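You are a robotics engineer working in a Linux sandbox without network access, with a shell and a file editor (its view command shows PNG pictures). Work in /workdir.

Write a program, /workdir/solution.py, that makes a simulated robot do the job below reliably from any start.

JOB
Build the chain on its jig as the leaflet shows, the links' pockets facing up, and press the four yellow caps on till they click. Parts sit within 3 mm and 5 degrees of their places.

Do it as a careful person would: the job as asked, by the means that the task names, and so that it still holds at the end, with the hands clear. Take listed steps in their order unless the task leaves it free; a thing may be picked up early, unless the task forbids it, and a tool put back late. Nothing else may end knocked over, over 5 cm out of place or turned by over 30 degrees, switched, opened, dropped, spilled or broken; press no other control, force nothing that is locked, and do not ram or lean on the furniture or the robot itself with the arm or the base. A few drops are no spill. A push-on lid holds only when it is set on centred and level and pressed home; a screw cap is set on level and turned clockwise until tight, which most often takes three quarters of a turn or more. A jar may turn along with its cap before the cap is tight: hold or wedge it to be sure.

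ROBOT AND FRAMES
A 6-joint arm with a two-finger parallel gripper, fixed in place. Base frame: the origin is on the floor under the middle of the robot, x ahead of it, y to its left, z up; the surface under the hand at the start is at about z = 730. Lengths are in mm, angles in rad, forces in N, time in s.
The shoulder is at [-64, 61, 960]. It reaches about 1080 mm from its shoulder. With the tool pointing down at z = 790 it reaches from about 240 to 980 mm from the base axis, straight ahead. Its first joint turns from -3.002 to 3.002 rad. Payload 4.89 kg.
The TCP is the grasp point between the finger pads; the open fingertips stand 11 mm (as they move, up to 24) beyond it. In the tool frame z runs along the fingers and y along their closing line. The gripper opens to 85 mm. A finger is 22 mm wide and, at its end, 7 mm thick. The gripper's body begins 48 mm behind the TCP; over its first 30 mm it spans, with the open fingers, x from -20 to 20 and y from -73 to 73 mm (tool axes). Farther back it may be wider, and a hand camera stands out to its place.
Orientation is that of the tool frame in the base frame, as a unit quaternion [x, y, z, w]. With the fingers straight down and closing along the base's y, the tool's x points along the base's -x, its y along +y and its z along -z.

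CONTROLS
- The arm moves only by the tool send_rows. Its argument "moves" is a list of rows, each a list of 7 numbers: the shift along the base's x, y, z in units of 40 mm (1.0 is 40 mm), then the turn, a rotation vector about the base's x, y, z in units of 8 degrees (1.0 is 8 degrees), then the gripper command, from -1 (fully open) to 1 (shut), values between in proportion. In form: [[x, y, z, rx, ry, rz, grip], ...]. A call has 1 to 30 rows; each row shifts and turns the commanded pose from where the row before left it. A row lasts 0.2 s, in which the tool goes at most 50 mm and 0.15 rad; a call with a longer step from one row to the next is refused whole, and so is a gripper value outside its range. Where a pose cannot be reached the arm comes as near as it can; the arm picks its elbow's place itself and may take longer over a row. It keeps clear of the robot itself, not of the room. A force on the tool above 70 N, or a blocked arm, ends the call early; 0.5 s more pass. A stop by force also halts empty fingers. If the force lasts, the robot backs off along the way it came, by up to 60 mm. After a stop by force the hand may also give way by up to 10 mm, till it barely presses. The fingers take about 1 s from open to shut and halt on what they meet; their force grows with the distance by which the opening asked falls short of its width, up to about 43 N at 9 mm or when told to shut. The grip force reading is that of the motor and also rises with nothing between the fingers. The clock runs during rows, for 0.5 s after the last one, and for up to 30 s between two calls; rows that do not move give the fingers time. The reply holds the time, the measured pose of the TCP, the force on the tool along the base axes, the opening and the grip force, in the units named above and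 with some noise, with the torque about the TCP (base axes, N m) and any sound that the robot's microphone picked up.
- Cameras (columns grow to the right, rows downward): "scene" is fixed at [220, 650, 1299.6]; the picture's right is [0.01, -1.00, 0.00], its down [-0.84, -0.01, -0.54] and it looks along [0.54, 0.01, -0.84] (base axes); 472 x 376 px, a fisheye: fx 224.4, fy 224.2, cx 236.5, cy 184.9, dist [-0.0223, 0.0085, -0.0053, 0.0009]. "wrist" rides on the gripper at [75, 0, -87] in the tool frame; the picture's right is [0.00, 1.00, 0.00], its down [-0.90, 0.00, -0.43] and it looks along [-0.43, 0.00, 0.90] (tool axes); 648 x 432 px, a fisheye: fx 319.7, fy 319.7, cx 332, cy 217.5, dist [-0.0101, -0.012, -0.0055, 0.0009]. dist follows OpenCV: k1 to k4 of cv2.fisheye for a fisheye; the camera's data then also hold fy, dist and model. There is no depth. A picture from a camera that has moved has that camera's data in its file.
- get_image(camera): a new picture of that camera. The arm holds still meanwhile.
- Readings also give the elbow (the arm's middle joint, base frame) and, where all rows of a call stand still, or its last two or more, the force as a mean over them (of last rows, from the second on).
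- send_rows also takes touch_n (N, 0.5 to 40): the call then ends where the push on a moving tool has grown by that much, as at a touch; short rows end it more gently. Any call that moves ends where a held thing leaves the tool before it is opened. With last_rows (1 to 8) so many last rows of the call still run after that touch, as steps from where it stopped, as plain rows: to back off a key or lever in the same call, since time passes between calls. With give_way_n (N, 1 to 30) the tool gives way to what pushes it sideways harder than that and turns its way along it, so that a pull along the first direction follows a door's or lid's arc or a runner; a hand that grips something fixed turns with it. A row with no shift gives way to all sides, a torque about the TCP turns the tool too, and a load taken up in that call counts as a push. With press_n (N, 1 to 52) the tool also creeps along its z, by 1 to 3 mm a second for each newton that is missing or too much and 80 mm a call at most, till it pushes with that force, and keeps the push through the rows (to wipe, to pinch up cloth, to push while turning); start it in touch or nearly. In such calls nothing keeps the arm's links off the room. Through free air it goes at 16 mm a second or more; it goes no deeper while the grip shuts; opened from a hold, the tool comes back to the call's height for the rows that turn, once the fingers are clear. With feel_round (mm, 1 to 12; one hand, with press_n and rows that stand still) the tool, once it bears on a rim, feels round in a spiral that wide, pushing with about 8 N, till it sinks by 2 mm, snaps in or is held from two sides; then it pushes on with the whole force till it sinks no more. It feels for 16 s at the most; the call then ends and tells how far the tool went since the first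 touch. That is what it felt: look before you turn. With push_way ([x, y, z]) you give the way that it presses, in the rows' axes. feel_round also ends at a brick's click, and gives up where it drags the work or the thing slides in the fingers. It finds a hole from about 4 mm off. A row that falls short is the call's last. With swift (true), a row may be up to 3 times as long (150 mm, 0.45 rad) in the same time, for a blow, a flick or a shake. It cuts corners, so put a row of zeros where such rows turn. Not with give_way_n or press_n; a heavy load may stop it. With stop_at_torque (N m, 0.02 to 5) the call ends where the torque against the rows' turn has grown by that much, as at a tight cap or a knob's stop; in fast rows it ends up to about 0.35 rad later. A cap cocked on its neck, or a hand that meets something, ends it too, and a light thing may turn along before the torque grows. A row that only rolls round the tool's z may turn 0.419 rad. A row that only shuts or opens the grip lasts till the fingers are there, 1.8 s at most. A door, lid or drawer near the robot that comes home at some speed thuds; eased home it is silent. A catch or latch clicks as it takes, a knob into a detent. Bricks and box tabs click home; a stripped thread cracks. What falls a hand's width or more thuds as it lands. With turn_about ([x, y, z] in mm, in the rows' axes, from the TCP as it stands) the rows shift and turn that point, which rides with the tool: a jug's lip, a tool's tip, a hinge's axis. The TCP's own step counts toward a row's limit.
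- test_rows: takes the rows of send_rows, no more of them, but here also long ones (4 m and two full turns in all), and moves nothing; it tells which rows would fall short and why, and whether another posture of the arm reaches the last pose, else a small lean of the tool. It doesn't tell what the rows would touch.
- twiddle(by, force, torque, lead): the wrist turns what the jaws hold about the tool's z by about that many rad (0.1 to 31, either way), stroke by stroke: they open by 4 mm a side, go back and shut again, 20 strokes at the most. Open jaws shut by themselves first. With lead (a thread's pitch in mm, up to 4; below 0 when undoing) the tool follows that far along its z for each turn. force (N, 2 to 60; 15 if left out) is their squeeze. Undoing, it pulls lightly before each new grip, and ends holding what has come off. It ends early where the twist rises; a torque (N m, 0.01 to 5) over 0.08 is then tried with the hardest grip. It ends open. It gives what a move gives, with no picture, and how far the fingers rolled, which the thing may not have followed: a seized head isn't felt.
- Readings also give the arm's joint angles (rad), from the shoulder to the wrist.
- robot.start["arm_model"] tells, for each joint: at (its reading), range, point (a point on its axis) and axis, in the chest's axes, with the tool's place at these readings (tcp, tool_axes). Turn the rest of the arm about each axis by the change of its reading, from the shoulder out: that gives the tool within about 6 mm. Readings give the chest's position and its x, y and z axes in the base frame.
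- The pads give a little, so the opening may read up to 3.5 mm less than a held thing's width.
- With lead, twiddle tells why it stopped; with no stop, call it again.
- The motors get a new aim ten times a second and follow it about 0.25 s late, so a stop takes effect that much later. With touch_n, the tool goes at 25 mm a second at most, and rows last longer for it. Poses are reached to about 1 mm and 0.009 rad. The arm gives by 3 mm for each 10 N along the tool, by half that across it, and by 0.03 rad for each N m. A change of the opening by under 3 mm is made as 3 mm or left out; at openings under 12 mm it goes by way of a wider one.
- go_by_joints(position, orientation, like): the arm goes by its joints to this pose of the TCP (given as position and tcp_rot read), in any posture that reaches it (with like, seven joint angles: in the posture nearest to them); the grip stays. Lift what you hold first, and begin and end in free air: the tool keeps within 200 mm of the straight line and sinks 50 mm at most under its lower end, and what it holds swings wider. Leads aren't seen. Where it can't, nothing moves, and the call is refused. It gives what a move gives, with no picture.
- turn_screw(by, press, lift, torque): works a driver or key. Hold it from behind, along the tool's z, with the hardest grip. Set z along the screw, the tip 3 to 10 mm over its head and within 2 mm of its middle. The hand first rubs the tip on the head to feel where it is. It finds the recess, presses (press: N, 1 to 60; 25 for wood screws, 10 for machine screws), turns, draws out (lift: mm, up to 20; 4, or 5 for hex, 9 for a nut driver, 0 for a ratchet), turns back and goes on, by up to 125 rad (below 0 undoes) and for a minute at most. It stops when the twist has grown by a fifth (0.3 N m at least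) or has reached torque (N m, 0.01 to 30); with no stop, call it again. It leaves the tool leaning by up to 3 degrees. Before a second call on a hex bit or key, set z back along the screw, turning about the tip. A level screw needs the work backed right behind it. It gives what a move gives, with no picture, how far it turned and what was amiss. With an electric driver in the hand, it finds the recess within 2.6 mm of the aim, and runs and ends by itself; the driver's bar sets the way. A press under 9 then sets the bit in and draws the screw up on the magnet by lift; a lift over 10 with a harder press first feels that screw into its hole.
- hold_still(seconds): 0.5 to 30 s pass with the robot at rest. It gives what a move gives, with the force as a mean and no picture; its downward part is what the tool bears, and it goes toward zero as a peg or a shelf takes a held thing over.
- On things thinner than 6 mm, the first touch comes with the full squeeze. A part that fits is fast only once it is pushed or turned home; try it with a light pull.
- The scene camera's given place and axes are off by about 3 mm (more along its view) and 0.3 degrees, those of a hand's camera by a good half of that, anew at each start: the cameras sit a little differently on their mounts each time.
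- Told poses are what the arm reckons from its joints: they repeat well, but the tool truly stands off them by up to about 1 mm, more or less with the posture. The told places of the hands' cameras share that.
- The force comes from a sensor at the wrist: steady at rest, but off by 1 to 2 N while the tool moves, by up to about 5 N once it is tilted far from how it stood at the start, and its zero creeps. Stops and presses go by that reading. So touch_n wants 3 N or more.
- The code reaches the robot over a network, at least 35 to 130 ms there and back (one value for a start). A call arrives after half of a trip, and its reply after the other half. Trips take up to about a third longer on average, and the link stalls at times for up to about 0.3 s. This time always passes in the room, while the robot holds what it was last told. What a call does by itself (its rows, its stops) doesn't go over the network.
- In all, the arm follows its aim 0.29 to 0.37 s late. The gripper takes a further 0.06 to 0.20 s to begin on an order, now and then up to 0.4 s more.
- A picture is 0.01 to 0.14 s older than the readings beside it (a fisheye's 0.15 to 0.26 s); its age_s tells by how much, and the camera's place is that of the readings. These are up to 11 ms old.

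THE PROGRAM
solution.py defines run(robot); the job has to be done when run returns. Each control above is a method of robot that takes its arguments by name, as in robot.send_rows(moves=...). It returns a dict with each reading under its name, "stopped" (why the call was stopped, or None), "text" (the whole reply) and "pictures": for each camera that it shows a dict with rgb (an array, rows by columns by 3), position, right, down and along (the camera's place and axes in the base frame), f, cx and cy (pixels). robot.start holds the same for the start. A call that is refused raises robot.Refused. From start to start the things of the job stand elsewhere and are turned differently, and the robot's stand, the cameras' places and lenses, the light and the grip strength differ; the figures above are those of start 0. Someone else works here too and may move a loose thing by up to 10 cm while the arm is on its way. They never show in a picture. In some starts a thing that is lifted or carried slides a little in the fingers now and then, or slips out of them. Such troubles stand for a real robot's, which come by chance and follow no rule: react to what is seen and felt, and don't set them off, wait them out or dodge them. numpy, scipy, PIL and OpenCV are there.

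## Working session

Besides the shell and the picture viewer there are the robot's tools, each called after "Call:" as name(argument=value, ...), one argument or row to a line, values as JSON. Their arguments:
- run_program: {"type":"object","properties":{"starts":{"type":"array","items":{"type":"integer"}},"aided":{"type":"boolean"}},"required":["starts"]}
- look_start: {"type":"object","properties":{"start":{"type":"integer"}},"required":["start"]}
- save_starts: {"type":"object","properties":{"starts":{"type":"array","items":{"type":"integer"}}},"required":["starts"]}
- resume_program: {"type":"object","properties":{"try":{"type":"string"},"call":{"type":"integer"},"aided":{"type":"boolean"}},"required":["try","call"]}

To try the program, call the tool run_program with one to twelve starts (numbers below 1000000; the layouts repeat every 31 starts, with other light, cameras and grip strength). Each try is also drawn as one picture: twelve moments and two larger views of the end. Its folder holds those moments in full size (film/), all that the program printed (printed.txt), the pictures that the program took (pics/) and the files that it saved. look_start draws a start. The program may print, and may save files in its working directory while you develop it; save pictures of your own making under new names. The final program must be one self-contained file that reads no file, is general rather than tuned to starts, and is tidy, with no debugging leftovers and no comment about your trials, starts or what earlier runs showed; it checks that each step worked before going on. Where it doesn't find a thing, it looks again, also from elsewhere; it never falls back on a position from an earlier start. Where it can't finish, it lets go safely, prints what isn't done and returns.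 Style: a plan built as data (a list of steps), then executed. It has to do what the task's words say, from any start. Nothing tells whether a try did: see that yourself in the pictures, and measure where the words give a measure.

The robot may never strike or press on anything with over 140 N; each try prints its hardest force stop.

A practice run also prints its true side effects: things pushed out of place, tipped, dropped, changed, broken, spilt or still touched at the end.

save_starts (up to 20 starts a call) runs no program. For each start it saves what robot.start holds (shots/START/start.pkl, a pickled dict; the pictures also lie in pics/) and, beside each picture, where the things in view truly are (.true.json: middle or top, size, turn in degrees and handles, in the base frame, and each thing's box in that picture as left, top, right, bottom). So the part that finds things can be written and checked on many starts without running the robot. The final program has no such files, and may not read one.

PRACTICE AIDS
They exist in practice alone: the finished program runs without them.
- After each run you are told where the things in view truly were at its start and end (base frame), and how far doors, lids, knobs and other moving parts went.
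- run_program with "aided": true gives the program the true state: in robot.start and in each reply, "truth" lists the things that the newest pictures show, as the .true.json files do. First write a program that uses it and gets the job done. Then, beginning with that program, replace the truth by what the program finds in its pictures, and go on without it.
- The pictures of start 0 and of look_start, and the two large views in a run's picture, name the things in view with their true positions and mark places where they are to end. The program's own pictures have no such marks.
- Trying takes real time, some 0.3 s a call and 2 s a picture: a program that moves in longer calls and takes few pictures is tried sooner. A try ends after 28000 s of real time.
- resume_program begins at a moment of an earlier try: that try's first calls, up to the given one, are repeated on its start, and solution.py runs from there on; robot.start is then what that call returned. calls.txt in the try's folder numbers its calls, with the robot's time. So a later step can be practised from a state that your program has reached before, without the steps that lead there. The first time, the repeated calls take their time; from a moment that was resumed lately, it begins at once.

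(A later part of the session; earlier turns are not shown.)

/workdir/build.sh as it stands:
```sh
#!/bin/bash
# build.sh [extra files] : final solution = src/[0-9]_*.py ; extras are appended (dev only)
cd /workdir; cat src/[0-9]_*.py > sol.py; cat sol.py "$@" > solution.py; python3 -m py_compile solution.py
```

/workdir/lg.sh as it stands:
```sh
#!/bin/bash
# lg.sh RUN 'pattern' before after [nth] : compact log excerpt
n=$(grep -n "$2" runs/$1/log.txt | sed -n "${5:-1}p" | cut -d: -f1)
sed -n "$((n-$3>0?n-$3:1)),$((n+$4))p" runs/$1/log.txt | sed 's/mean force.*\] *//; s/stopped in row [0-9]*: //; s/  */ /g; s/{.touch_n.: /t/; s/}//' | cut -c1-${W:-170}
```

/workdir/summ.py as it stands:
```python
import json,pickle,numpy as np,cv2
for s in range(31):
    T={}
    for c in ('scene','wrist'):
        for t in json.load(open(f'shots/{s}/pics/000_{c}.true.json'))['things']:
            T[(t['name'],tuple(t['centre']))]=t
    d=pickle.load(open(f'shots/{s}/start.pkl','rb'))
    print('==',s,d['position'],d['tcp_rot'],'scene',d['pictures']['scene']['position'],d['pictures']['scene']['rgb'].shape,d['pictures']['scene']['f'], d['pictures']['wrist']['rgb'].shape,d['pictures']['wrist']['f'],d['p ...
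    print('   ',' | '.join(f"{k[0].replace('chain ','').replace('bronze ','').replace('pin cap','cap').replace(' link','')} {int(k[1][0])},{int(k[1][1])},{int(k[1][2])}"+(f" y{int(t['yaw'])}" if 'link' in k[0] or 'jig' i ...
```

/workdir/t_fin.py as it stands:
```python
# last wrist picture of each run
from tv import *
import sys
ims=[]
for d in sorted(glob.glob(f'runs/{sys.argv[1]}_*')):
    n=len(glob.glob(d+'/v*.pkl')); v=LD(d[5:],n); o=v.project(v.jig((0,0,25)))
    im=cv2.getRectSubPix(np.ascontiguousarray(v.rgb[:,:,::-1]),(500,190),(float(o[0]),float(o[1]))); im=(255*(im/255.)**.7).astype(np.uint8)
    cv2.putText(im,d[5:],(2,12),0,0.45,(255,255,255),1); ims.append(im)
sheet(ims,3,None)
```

View /workdir/pics/a.png

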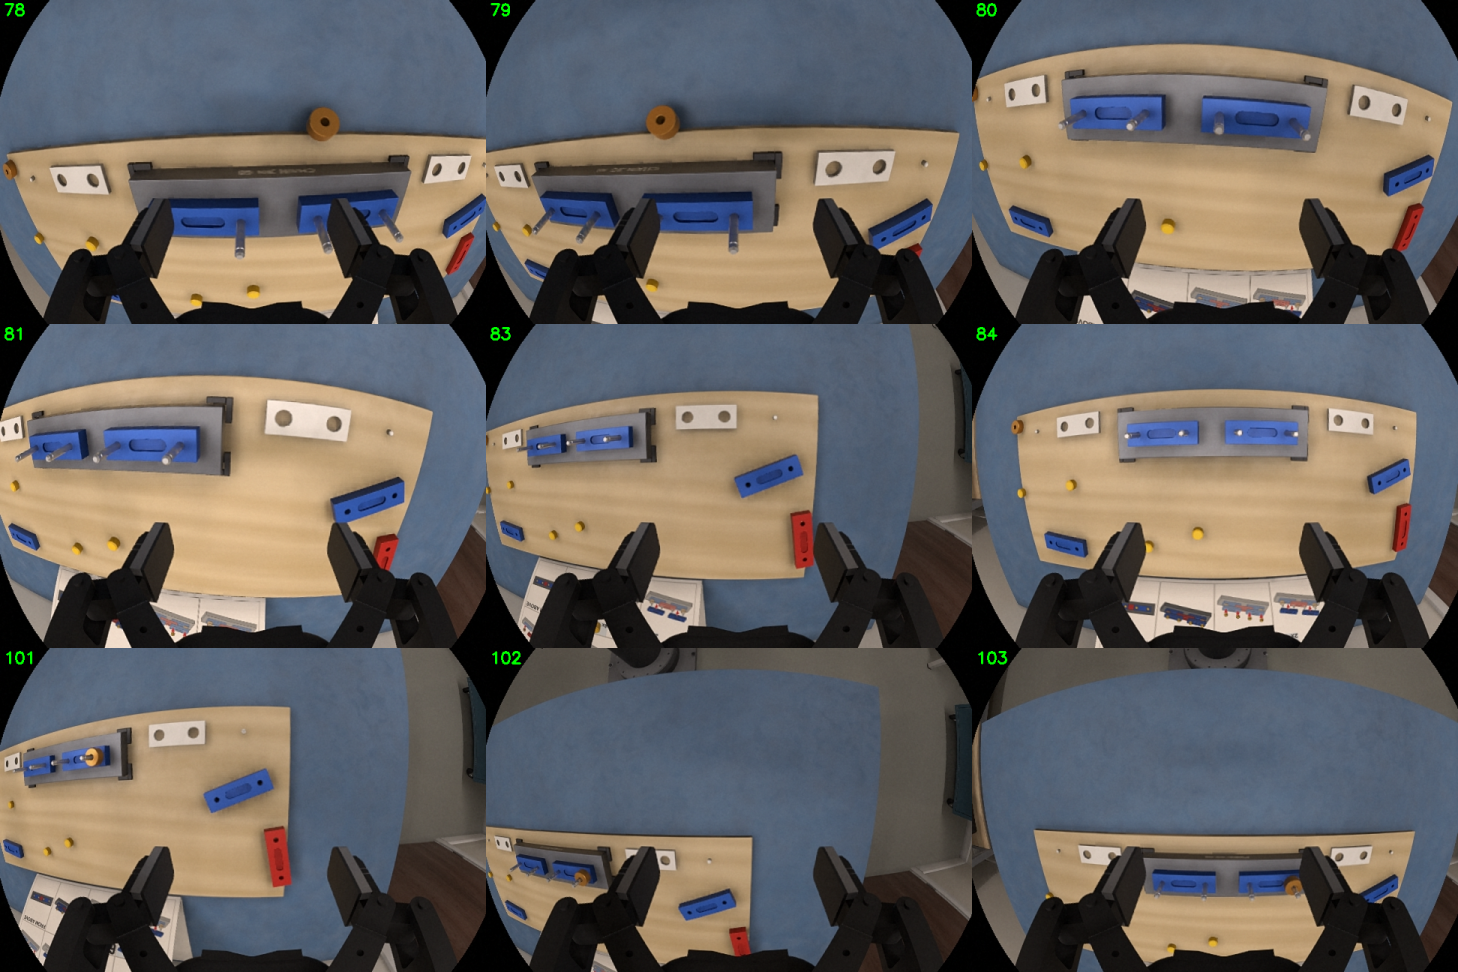

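```bash
cd /workdir && cat runs/01[2-9]_start*/printed.txt | grep -o "the [a-z ]* slipped" | sort | uniq -c; ls -d runs/01[2-9]_start* | wc -l; python3 summ.py 2>/dev/null | head -40 | cut -c1-220; ./lg.sh 019_start70 'fingers met' 12 6 | cut -c1-230; ./lg.sh 019_start77 'made out' 14 14 | cut -c1-230; ./lg.sh 019_start75 'swung' 10 30 | cut -c1-230
```

```text
      6 the blue link slipped
      2 the cap slipped
     10 the pin slipped
      4 the red link slipped
      4 the roller slipped
47
== 0 [138.7, 464.7, 992.2] [0.0, 1.0, 0.0, 0.0] scene [ 220.   650.  1299.6] (376, 472, 3) 224.4 (432, 648, 3) 319.7 fisheye
    blue 279,777,750 y-113 | blue 447,761,750 y-27 | blue 705,469,750 y149 | blue 808,436,750 y39 | roller 380,481,744 T36 | roller 708,200,750 | jig 462,505,754 y-45 | pin 264,668,775 | pin 586,346,775 | pin 625,307,775
== 1 [446.1, 336.5, 1044.0] [-0.001, 1.0, 0.0, 0.0] scene [ 400.   650.  1299.5] (376, 472, 3) 224.4 (432, 648, 3) 319.7 fisheye
    blue 285,828,750 y-134 | blue 558,685,750 y-90 | blue 730,514,750 y14 | blue 754,357,750 y73 | roller 353,438,738 | roller 454,381,738 | jig 462,505,754 y-45 | pin 264,668,775 | pin 303,629,775 | pin 586,346,775 | pi
== 2 [351.8, 520.9, 1059.7] [0.0, 1.0, 0.0, 0.0] scene [  50. -500. 1464.] (376, 472, 3) 224.4 (432, 648, 3) 319.7 fisheye
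    blue 351,849,750 y60 | blue 602,679,750 y-131 | blue 685,557,750 y135 | blue 746,394,750 y-13 | roller 212,740,750 | roller 792,263,750 | jig 533,505,754 y-45 | kit board 600,572,740 | pin 335,668,775 | pin 374,629,7
== 3 [285.4, 580.0, 1053.9] [0.0, 1.0, 0.0, 0.0] scene [  50.   500.  1303.9] (376, 472, 3) 224.4 (432, 648, 3) 319.7 fisheye
    blue 349,771,750 y-165 | blue 537,684,750 y127 | blue 738,445,750 y138 | blue 849,259,750 y139 | roller 186,715,750 | roller 655,175,738 | jig 498,470,754 y-45 | pin 300,632,775 | pin 339,593,775 | pin 622,310,775 | 
== 4 [628.1, 117.8, 1005.5] [0.001, 1.0, 0.0, 0.002] scene [ 220.   500.  1459.6] (376, 472, 3) 224.4 (432, 648, 3) 319.7 fisheye
    blue 379,877,750 y-42 | blue 480,789,750 y53 | blue 708,605,750 y17 | blue 866,393,750 y-48 | roller 371,499,738 | roller 612,286,738 | pin 300,703,775 | pin 339,664,775 | pin 621,381,775 | pin 660,342,775 | cap 431,
== 5 [116.3, 604.7, 1090.3] [0.0, 1.0, 0.0, 0.0] scene [  50.   650.  1463.9] (376, 472, 3) 224.4 (432, 648, 3) 319.7 fisheye
    blue 538,776,750 y43 | blue 787,565,750 y-1 | blue 809,427,750 y-45 | blue 882,402,750 y100 | roller 374,747,750 | roller 844,253,750 | pin 406,668,775 | pin 445,629,775 | pin 728,346,775 | pin 767,307,775 | cap 566,
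== 6 [432.6, 427.2, 1049.4] [0.0, 1.0, 0.0, 0.0] scene [ 220.  -500.  1459.5] (376, 472, 3) 224.4 (432, 648, 3) 319.7 fisheye
    blue 492,830,750 y-118 | blue 501,712,750 y-145 | blue 748,567,750 y-153 | blue 863,291,750 y-48 | roller 299,620,738 | roller 465,433,738 | jig 533,505,754 y-45 | pin 335,668,775 | pin 374,629,775 | pin 657,346,775 
== 7 [548.4, 61.5, 1092.4] [0.0, 1.0, 0.0, 0.0] scene [ 400.  -500.  1299.6] (376, 472, 3) 224.4 (432, 648, 3) 319.7 fisheye
    blue 467,772,750 y-90 | blue 551,562,750 y133 | blue 752,342,750 y-45 | blue 771,468,750 y-103 | roller 212,765,744 T34 | roller 755,149,745 T40 | pin 300,632,775 | pin 339,593,775 | pin 621,311,775 | pin 660,272,775
== 8 [536.4, 163.1, 1036.8] [-0.001, 1.0, 0.003, 0.0] scene [  50.  -650.  1456.1] (376, 472, 3) 224.4 (432, 648, 3) 319.7 fisheye
    blue 359,776,750 y59 | blue 635,522,750 y29 | blue 704,622,750 y-163 | blue 870,424,750 y52 | roller 227,687,738 | roller 635,297,744 T35 | pin 300,703,775 | pin 339,664,775 | pin 621,381,775 | pin 660,342,775 | cap 
== 9 [560.8, 21.3, 1082.9] [0.0, 1.0, -0.001, 0.001] scene [ 400.  -500.  1299.6] (376, 472, 3) 224.4 (432, 648, 3) 319.7 fisheye
    blue 406,759,750 y-45 | blue 520,690,750 y116 | blue 651,567,750 y160 | blue 788,378,750 y-45 | roller 402,469,738 | roller 544,379,738 | pin 335,668,775 | pin 374,629,775 | pin 657,346,775 | pin 696,307,775 | cap 64
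== 10 [267.5, 513.7, 1009.4] [0.0, 1.0, -0.001, 0.0] scene [ 400.   650.  1299.6] (376, 472, 3) 224.4 (432, 648, 3) 319.7 fisheye
    blue 387,926,750 y-141 | blue 677,581,750 y-26 | blue 767,520,750 y-100 | blue 815,377,750 y159 | roller 388,583,738 | roller 620,371,738 | jig 533,576,754 y-45 | kit board 600,643,740 | pin 335,738,775 | pin 374,699
== 11 [556.5, 54.1, 1093.4] [0.0, 1.0, 0.0, 0.001] scene [ 220.  650. 1464.] (376, 472, 3) 224.4 (432, 648, 3) 319.7 fisheye
    blue 307,871,750 y-114 | blue 520,802,750 y64 | blue 586,690,750 y-101 | blue 805,348,749 y-113 T13 | roller 208,877,750 | roller 480,425,738 | pin 303,699,775 | pin 586,417,775 | pin 625,378,775 | cap 381,794,749 | 
== 12 [229.8, 374.4, 1032.8] [0.0, 1.0, 0.001, 0.001] scene [ 400.  -650.  1459.6] (376, 472, 3) 224.4 (432, 648, 3) 319.7 fisheye
    blue 372,782,750 y138 | blue 470,688,750 y151 | blue 491,564,750 y-58 | blue 698,356,750 y-66 | roller 206,554,738 | roller 495,236,738 | jig 427,470,754 y-45 | pin 229,632,775 | pin 268,593,775 | pin 551,310,775 | p
== 13 [528.9, 313.4, 1028.4] [0.0, 1.0, 0.0, 0.002] scene [  50.  -650.  1459.6] (376, 472, 3) 224.4 (432, 648, 3) 319.7 fisheye
    blue 490,776,750 y-45 | blue 613,640,750 y-35 | blue 791,380,750 y93 | blue 941,258,746 y-58 T19 | roller 346,586,738 | roller 832,208,750 | jig 604,505,754 y-45 | pin 406,668,775 | pin 445,629,775 | pin 728,346,775 
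== 14 [83.0, 584.3, 1025.6] [0.0, 1.0, -0.001, 0.0] scene [ 220.   650.  1299.6] (376, 472, 3) 224.4 (432, 648, 3) 319.7 fisheye
    blue 389,764,750 y34 | blue 508,692,750 y-60 | blue 574,618,750 y140 | blue 902,404,750 y-152 | roller 262,602,738 | roller 678,243,738 | pin 300,703,775 | pin 339,664,775 | pin 622,381,775 | pin 660,342,775 | cap 55
== 15 [533.2, 269.7, 1024.1] [-0.001, 1.0, -0.001, 0.001] scene [ 220.  -650.  1463.9] (376, 472, 3) 224.4 (432, 648, 3) 319.7 fisheye
    blue 339,819,750 y-45 | blue 479,560,750 y-166 | blue 595,470,750 y34 | blue 806,372,750 y-135 | roller 619,323,750 | jig 392,505,754 y-45 | kit board 459,572,740 | pin 194,668,775 | pin 233,629,775 | pin 515,346,775
== 16 [342.7, 432.9, 1003.9] [0.0, 1.0, 0.0, 0.0] scene [  50. -500. 1460.] (376, 472, 3) 224.4 (432, 648, 3) 319.7 fisheye
    blue 201,899,745 y-54 T20 | blue 349,745,750 y-45 | blue 631,623,750 y45 | blue 682,413,750 y-45 | roller 235,643,750 | roller 648,202,738 | jig 427,540,754 y-45 | pin 229,703,775 | pin 268,664,775 | pin 551,381,775 
== 17 [131.0, 566.0, 1052.3] [-0.001, 1.0, 0.0, 0.0] scene [ 220.  -500.  1460.6] (376, 472, 3) 224.4 (432, 648, 3) 319.7 fisheye
    blue 264,830,750 y-45 | blue 288,762,750 y128 | blue 515,752,750 y21 | blue 715,523,750 y-150 | roller 143,863,750 | roller 432,428,744 T34 | jig 392,576,754 y-45 | pin 194,738,775 | pin 233,699,775 | pin 515,417,775
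== 18 [523.5, 27.2, 996.3] [-0.001, 1.0, 0.0, 0.001] scene [ 220.   500.  1456.2] (376, 472, 3) 224.4 (432, 648, 3) 319.7 fisheye
    blue 247,735,750 y70 | blue 361,600,750 y139 | blue 633,545,750 y-178 | blue 788,367,750 y44 | roller 303,442,738 | roller 736,192,750 | pin 586,275,775 | pin 625,236,775 | cap 473,688,749 | cap 558,576,749 | cap 813
== 19 [91.8, 600.6, 992.3] [0.0, 1.0, 0.0, 0.0] scene [ 400.  -500.  1459.6] (376, 472, 3) 224.4 (432, 648, 3) 319.7 fisheye
    blue 325,749,750 y-22 | blue 427,673,750 y180 | blue 583,585,750 y-14 | blue 851,407,750 y-58 | roller 237,579,738 | roller 674,312,750 | pin 264,668,775 | pin 303,629,775 | pin 586,346,775 | red 288,850,750 y81
 work_on ===== lower blue link onto pins 1 and 2 real 310
 measure blue link[110.4 83.8 -16. ]T0
 c114 t214 n5 d[112.3 38.6 -19.3] -> [ 51.4 117.1 95.9] w85.0 F[-0.3, 0.5, 0.0] 
 c115 pic v026
 c116 t216 n5 d[ 69.5 -109.6 0.1] -> [178.4 89.4 95.7] w85.0 F[-0.2, -0.5, -0.2] 
 c117 pic v027
 = measure True blue link[110. 84.3 -16. ]T0
 pick pitch 0 roll -87 open 46 tool [110. 84.3 1.2] held [-0. 0. 17.2] pitch 0.0 roll 0.0 rest None
 c118 t220 n13 d[-51.8 44.9 -7.8] -> [109.5 84.5 87.5] w85.0 F[0.1, -0.1, 0.0] 
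 c119 t222 n2 d[0. 0. 0.] -> [109.7 84.5 87.5] w46.4 F[0.3, -0.3, -0.2] 
 c120 t225 n2 d[ 0.1 -0.4 -51.4] t8 -> [110.5 83.9 36.4] w46.4 F[0.1, -0.3, 0.1] 
 c121 t227 n1 d[ -0.1 0.6 -35.3] t6 -> [109.6 84.4 13.1] w46.4 F[-0.4, -0.2, 1.8] TOUCH
>> lower blue link onto pins 1 and 2: the fingers met something on their way to the blue link
 c122 t228 n3 d[ 0. 0. 85.4] -> [109.6 84.7 98.8] w46.4 F[-0.1, 0.2, -0.2] 
 c123 t230 n2 d[0. 0. 0.] -> [109.6 84.7 98.8] w85.0 F[-0.1, 0.3, -0.1] 
 c124 t232 n7 d[-154. 126.8 21.2] -> [-88.9 63.7 119.2] w85.0 F[-0.1, 0.3, 0.6] 
 c125 pic v028
 c126 t234 n5 d[-90.3 -92.2 0.8] -> [-86.8 -65.2 120.4] w85.0 F[-0.3, 0.0, -0.3] 
 c127 pic v029
 c301 t547 n9 d[ 56.3 271.2 -18.9] -> [-152.6 241.4 94.6] w85.2 F[0.2, -0.1, -0.1] 
 c302 pic v060
 c303 t549 n5 d[-110.3 67.4 0.4] -> [-278. 210.5 95. ] w85.2 F[0.1, -0.7, -0.3] 
 c304 pic v061
 = measure True cap[-211.1 206.8 -17. ]T0
 pick pitch 0 roll -1 open 32 tool [-211.1 206.8 1.9] held [-0. -0. 18.9] pitch -0.0 roll 0.0 rest None
 c305 t552 n3 d[ 44.6 -49.9 -7. ] -> [-210.9 206.9 88.2] w85.2 F[-0.2, -0.4, -0.3] 
 c306 t554 n2 d[0. 0. 0.] -> [-211.3 206.9 87.9] w32.5 F[0.0, 0.2, -0.3] 
 c307 t556 n2 d[ -0. -0.2 -51. ] t8 -> [-210.9 206.9 36.9] w32.5 F[-0.2, 0.1, 0.3] 
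 c308 t558 n1 d[ -0.3 0.1 -35. ] t6 -> [-211.1 206.1 2. ] w32.5 F[-0.3, 0.1, 0.1] 
 c309 t560 n2 d[0. 0. 0.] -> [-211.1 206.1 2.1] w17.5 F[-0.3, 0.3, 0.5] 
 = pick [-0.6 -0. 19. ] pitch -0.0 roll 0.0
 c310 t564 n19 d[ 32. -217.5 100.9] -> [-35. 75.7 103.1] w14.0 F[0.2, 0.5, -0.4] 
 c311 pic v062
>> cap onto pin 2: the cap can't be made out in the fingers
 c312 t568 n9 d[-185. 218.9 -0.1] -> [-321.2 99.6 102.7] w14.0 F[0.4, -0.4, -0.2] 
 c313 t573 n3 d[ 0.5 -0.3 -100.7] t4 -> [-320.3 100.4 2.2] w14.0 F[0.2, 0.0, 0.0] 
 let_go cap[-319.8 100.6 -16.8]T0
 c314 t574 n2 d[0. 0. 0.] -> [-320.3 100.4 2.2] w28.5 F[0.2, 0.0, 0.3] 
 c315 t575 n2 d[ 0.2 -0.1 35. ] -> [-320. 100.3 37.5] w28.5 F[-0.2, -0.2, -0.5] 
 c316 t576 n3 d[ 0. 0. 63.] -> [-320.3 100.3 100. ] w28.5 F[-0.2, 0.0, -0.8] 
 c317 t578 n2 d[0. 0. 0.] -> [-320.3 100.3 99.8] w85.2 F[0.0, -0.2, -0.8] 
 c318 t581 n10 d[ 190.4 -239.3 67.2] -> [-15.1 65.6 168.2] w85.2 F[-0.3, 0.5, -0.1] 
 c319 pic v063
 c320 t583 n5 d[-89.3 -94.3 -1.2] -> [-12.3 -64.1 166.1] w85.2 F[0.0, 0.4, -0.3] 
 c321 pic v064
 = in_place False cap-34 n2 off [ 0.6 -0. 0. ] sup 0.10 tint 0.00
 c322 t586 n2 d[0. 0. 0.] -> [-12.3 -63.8 166.1] w85.2 F[0.1, 0.3, -0.3] 
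 c323 t590 n14 d[ 60.9 43.6 -51.1] -> [ 0. 10.8 115.3] w85.2 F[-0.4, 0.3, 0.1] 
 = measure True roller[372.3 -46.4 -14.8]T22
 pick pitch 22 roll 23 open 42 tool [371.4 -51.3 5.4] held [ 4. 0. 20.5] pitch 0.0 roll 0.0 rest None
 c192 t340 n8 d[-39.3 57.9 3.6] -> [364.3 -62.1 101. ] w84.8 F[-0.2, -0.9, -1.8] 
 c193 t341 n2 d[0. 0. 0.] -> [364.5 -62.2 101.1] w42.0 F[-0.2, -0.8, -1.9] 
 c194 t344 n2 d[ -0.4 0.1 -63.3] t8 -> [364.4 -62.3 37.5] w42.0 F[0.2, 0.0, -1.1] 
 c195 t346 n1 d[ 12.7 2.8 -32.1] t6 -> [371.2 -51.1 5.9] w42.0 F[-0.2, -0.6, -1.1] 
 c196 t348 n2 d[0. 0. 0.] -> [371.2 -51.5 7.5] w28.0 F[-0.4, -0.3, 2.5] 
 = pick [ 4.1 -0. 20.9] pitch 0.0 roll 0.0
 c197 t351 n13 d[-204.3 170.6 98.4] -> [106.4 -75.1 104.3] w27.6 F[0.2, -0.2, -0.5] 
 c198 pic v041
>> roller onto pin 4: the roller has swung in the fingers
 c199 t355 n13 d[-95.4 341.8 5.6] -> [-202.9 99.7 109. ] w27.6 F[0.1, 0.0, -0.8] 
 c200 t360 n3 d[ 0.2 -0.4 -100.1] t4 -> [-202.2 100.1 9.5] w27.6 F[-0.7, 0.4, -0.5] 
 let_go roller[-199.7 100.6 -15.4]T0
 c201 t361 n2 d[0. 0. 0.] -> [-202.2 100.1 9.6] w41.6 F[-0.3, 0.4, -0.1] 
 c202 t362 n2 d[-8.2 6.7 33.4] -> [-212.4 98.5 42.7] w41.6 F[-0.1, 0.4, -0.9] 
 c203 t364 n3 d[ 0. 0. 58.8] -> [-212.4 98.8 101.4] w41.6 F[-0.1, 0.5, -0.7] 
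 c204 t365 n2 d[0. 0. 0.] -> [-212.4 98.8 101.3] w85.2 F[-0.2, 0.4, -1.0] 
 c205 t368 n11 d[ 102.4 -337.6 34.7] -> [ 98.7 -68.3 136.5] w85.2 F[-0.1, 0.3, 0.1] 
 c206 pic v042
 c207 t370 n5 d[117.9 55.4 -0.5] -> [143.1 54. 135.8] w85.2 F[0.0, 0.4, 0.1] 
 c208 pic v043
 = in_place False roller102 n2 off [-0.3 -1. 0. ] sup 0.19 tint 0.00
 c209 t373 n2 d[0. 0. 0.] -> [143.1 53.9 135.8] w85.2 F[-0.2, 0.0, 0.0] 
 c210 t377 n16 d[-132.3 70. -20.8] -> [ -0.3 10.6 115.4] w85.2 F[0.3, -0.1, -0.1] 
 c211 pic v044
 = in_place True blue link68 n1 off [ 0.4 -0. -0.5] sup 0.75 tint 0.95
 = in_place True roller-102 n1 off [-0.8 -0.1 -0.1] sup 0.80 tint 0.68
 c212 t380 n9 d[-161.9 201. 118.9] -> [-257.6 39.1 234.7] w85.2 F[0.2, 0.2, 0.6] 
 c213 pic v045
 c214 t382 n8 d[ 191.5 -175.2 -0.4] -> [ 2.7 50.4 234. ] w85.2 F[0.0, 0.8, 0.9] 
 c215 pic v046
 c216 t385 n8 d[ 156.9 -191.3 0.3] -> [248.8 25.1 233.7] w85.2 F[0.2, 0.5, 0.6] 
 c217 pic v047
 = survey 8 blue link[413.2 63.6 -19.7]T18 blue link[-272.2 110.7 -16. ]T0 red link[-351.2 186. -16. ]T0 roller[-201.1 99.9 -16. ]T0 cap[ 7.3 175.2 -17. ]T0 cap[327.3 149
 work_on ===== roller onto pin 4 real 541
 measure roller[-201.1 99.9 -16. ]T0
 c218 t403 n13 d[-198. 376.5 -137.7] -> [-156.3 152.8 95.7] w85.2 F[-0.2, 0.3, -0.2] 
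 c219 pic v048
 c220 t404 n5 d[-128.4 27.5 0.3] -> [-267.3 81.6 96.9] w85.2 F[0.0, 0.0, -0.1] 
 c221 pic v049
```

```bash
cd /workdir && grep -n "survey" runs/019_start70/log.txt | cut -c1-330 | head -4; for s in 76 77; do grep "in_place" runs/019_start$s/log.txt | grep roller | tail -3; done; python3 t_fin.py 019; python3 summ.py | grep -o "roller [0-9,]* T[0-9]*" | wc -l
```

```text
23:  = survey 15 blue link[346.9 181.7 -16. ]T0 blue link[ 88.4 203.9 -16. ]T0 blue link[110.4  83.8 -16. ]T0 blue link[-264.9   68.3  -16. ]T0 red link[-384.1   80.9  -16. ]T0 roller[270.1 -74.7 -22.2]T36 cap[-40.8 169.6 -17. ]T0 cap[-180.7  129.3  -17. ]T0 cap[411.6  98.5 -29. ]T0 cap[337.3  74.2 -17. ]T0 roller[-294.9  -89.3 
187:  = survey 11 blue link[347.4 182.3 -16.6]T1 blue link[ 88.4 203.8 -16. ]T0 blue link[164.7  59.7 -16. ]T0 blue link[-265.1   68.4  -16. ]T0 red link[-384.3   80.8  -16. ]T0 roller[269.9 -74.6 -22.2]T34 cap[-40.8 169.8 -17. ]T0 cap[-180.8  129.5  -17. ]T0 cap[337.4  74.5 -17. ]T0 cap[411.8  98.6 -29. ]T0 roller[-295.   -89.2
  = in_place True roller-102 n1 off [ 0.2  0.1 -0.1] sup 0.82 tint 0.70
  = in_place True roller102 n1 off [-0.3  0.2 -0.1] sup 0.82 tint 0.71
  = in_place True roller102 n1 off [-0.2 -0.3 -0.2] sup 0.79 tint 0.70
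  = in_place True roller-102 n1 off [ 0.2  0.3 -0.1] sup 0.78 tint 0.71
  = in_place True roller102 n1 off [ 0.3  0.6 -0.1] sup 0.75 tint 0.69
  = in_place True roller102 n1 off [ 0.2  0.9 -0.1] sup 0.79 tint 0.67
7
```

View /workdir/pics/a.png

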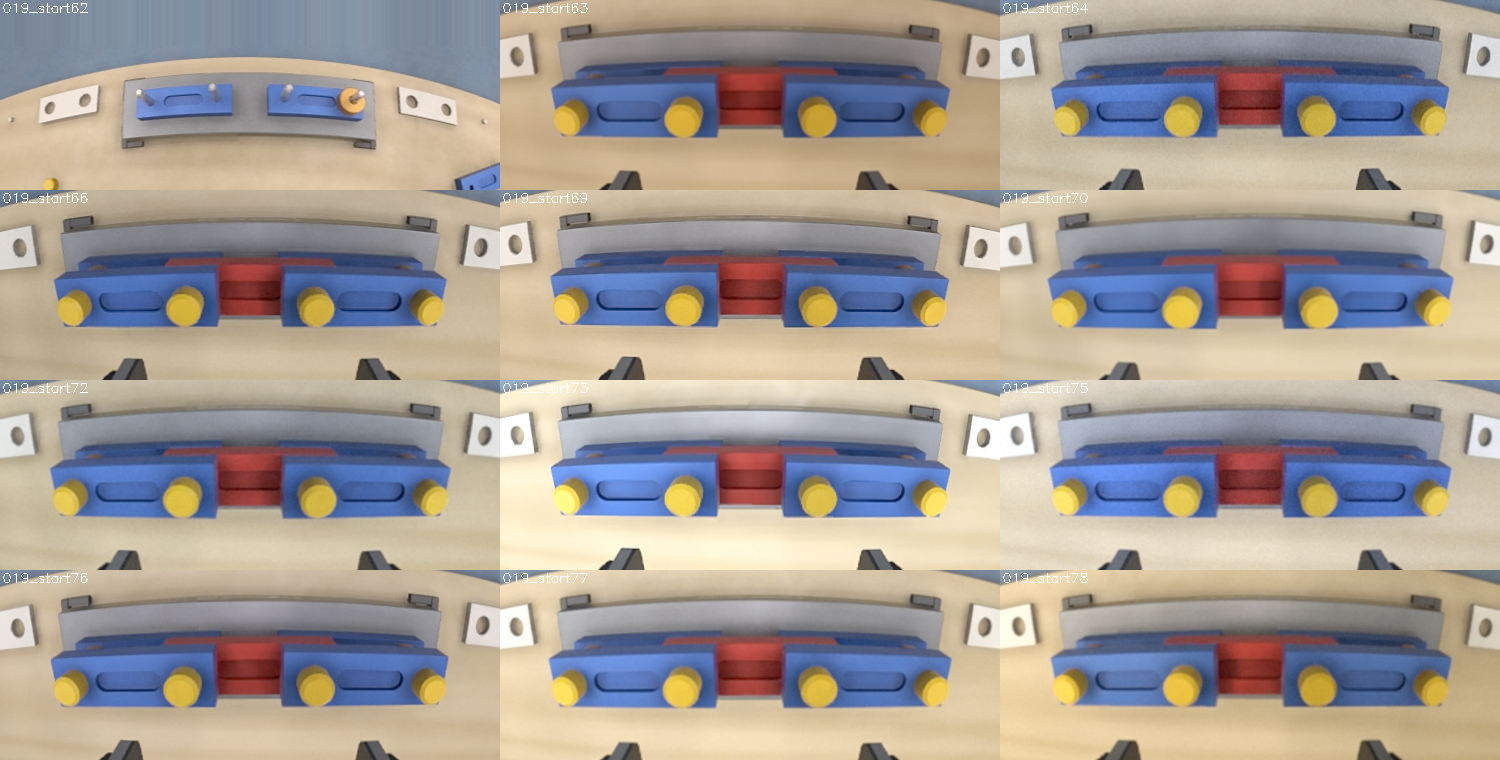

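```bash
cd /workdir && ./build.sh dbg.py
```

```text
(no output)
```

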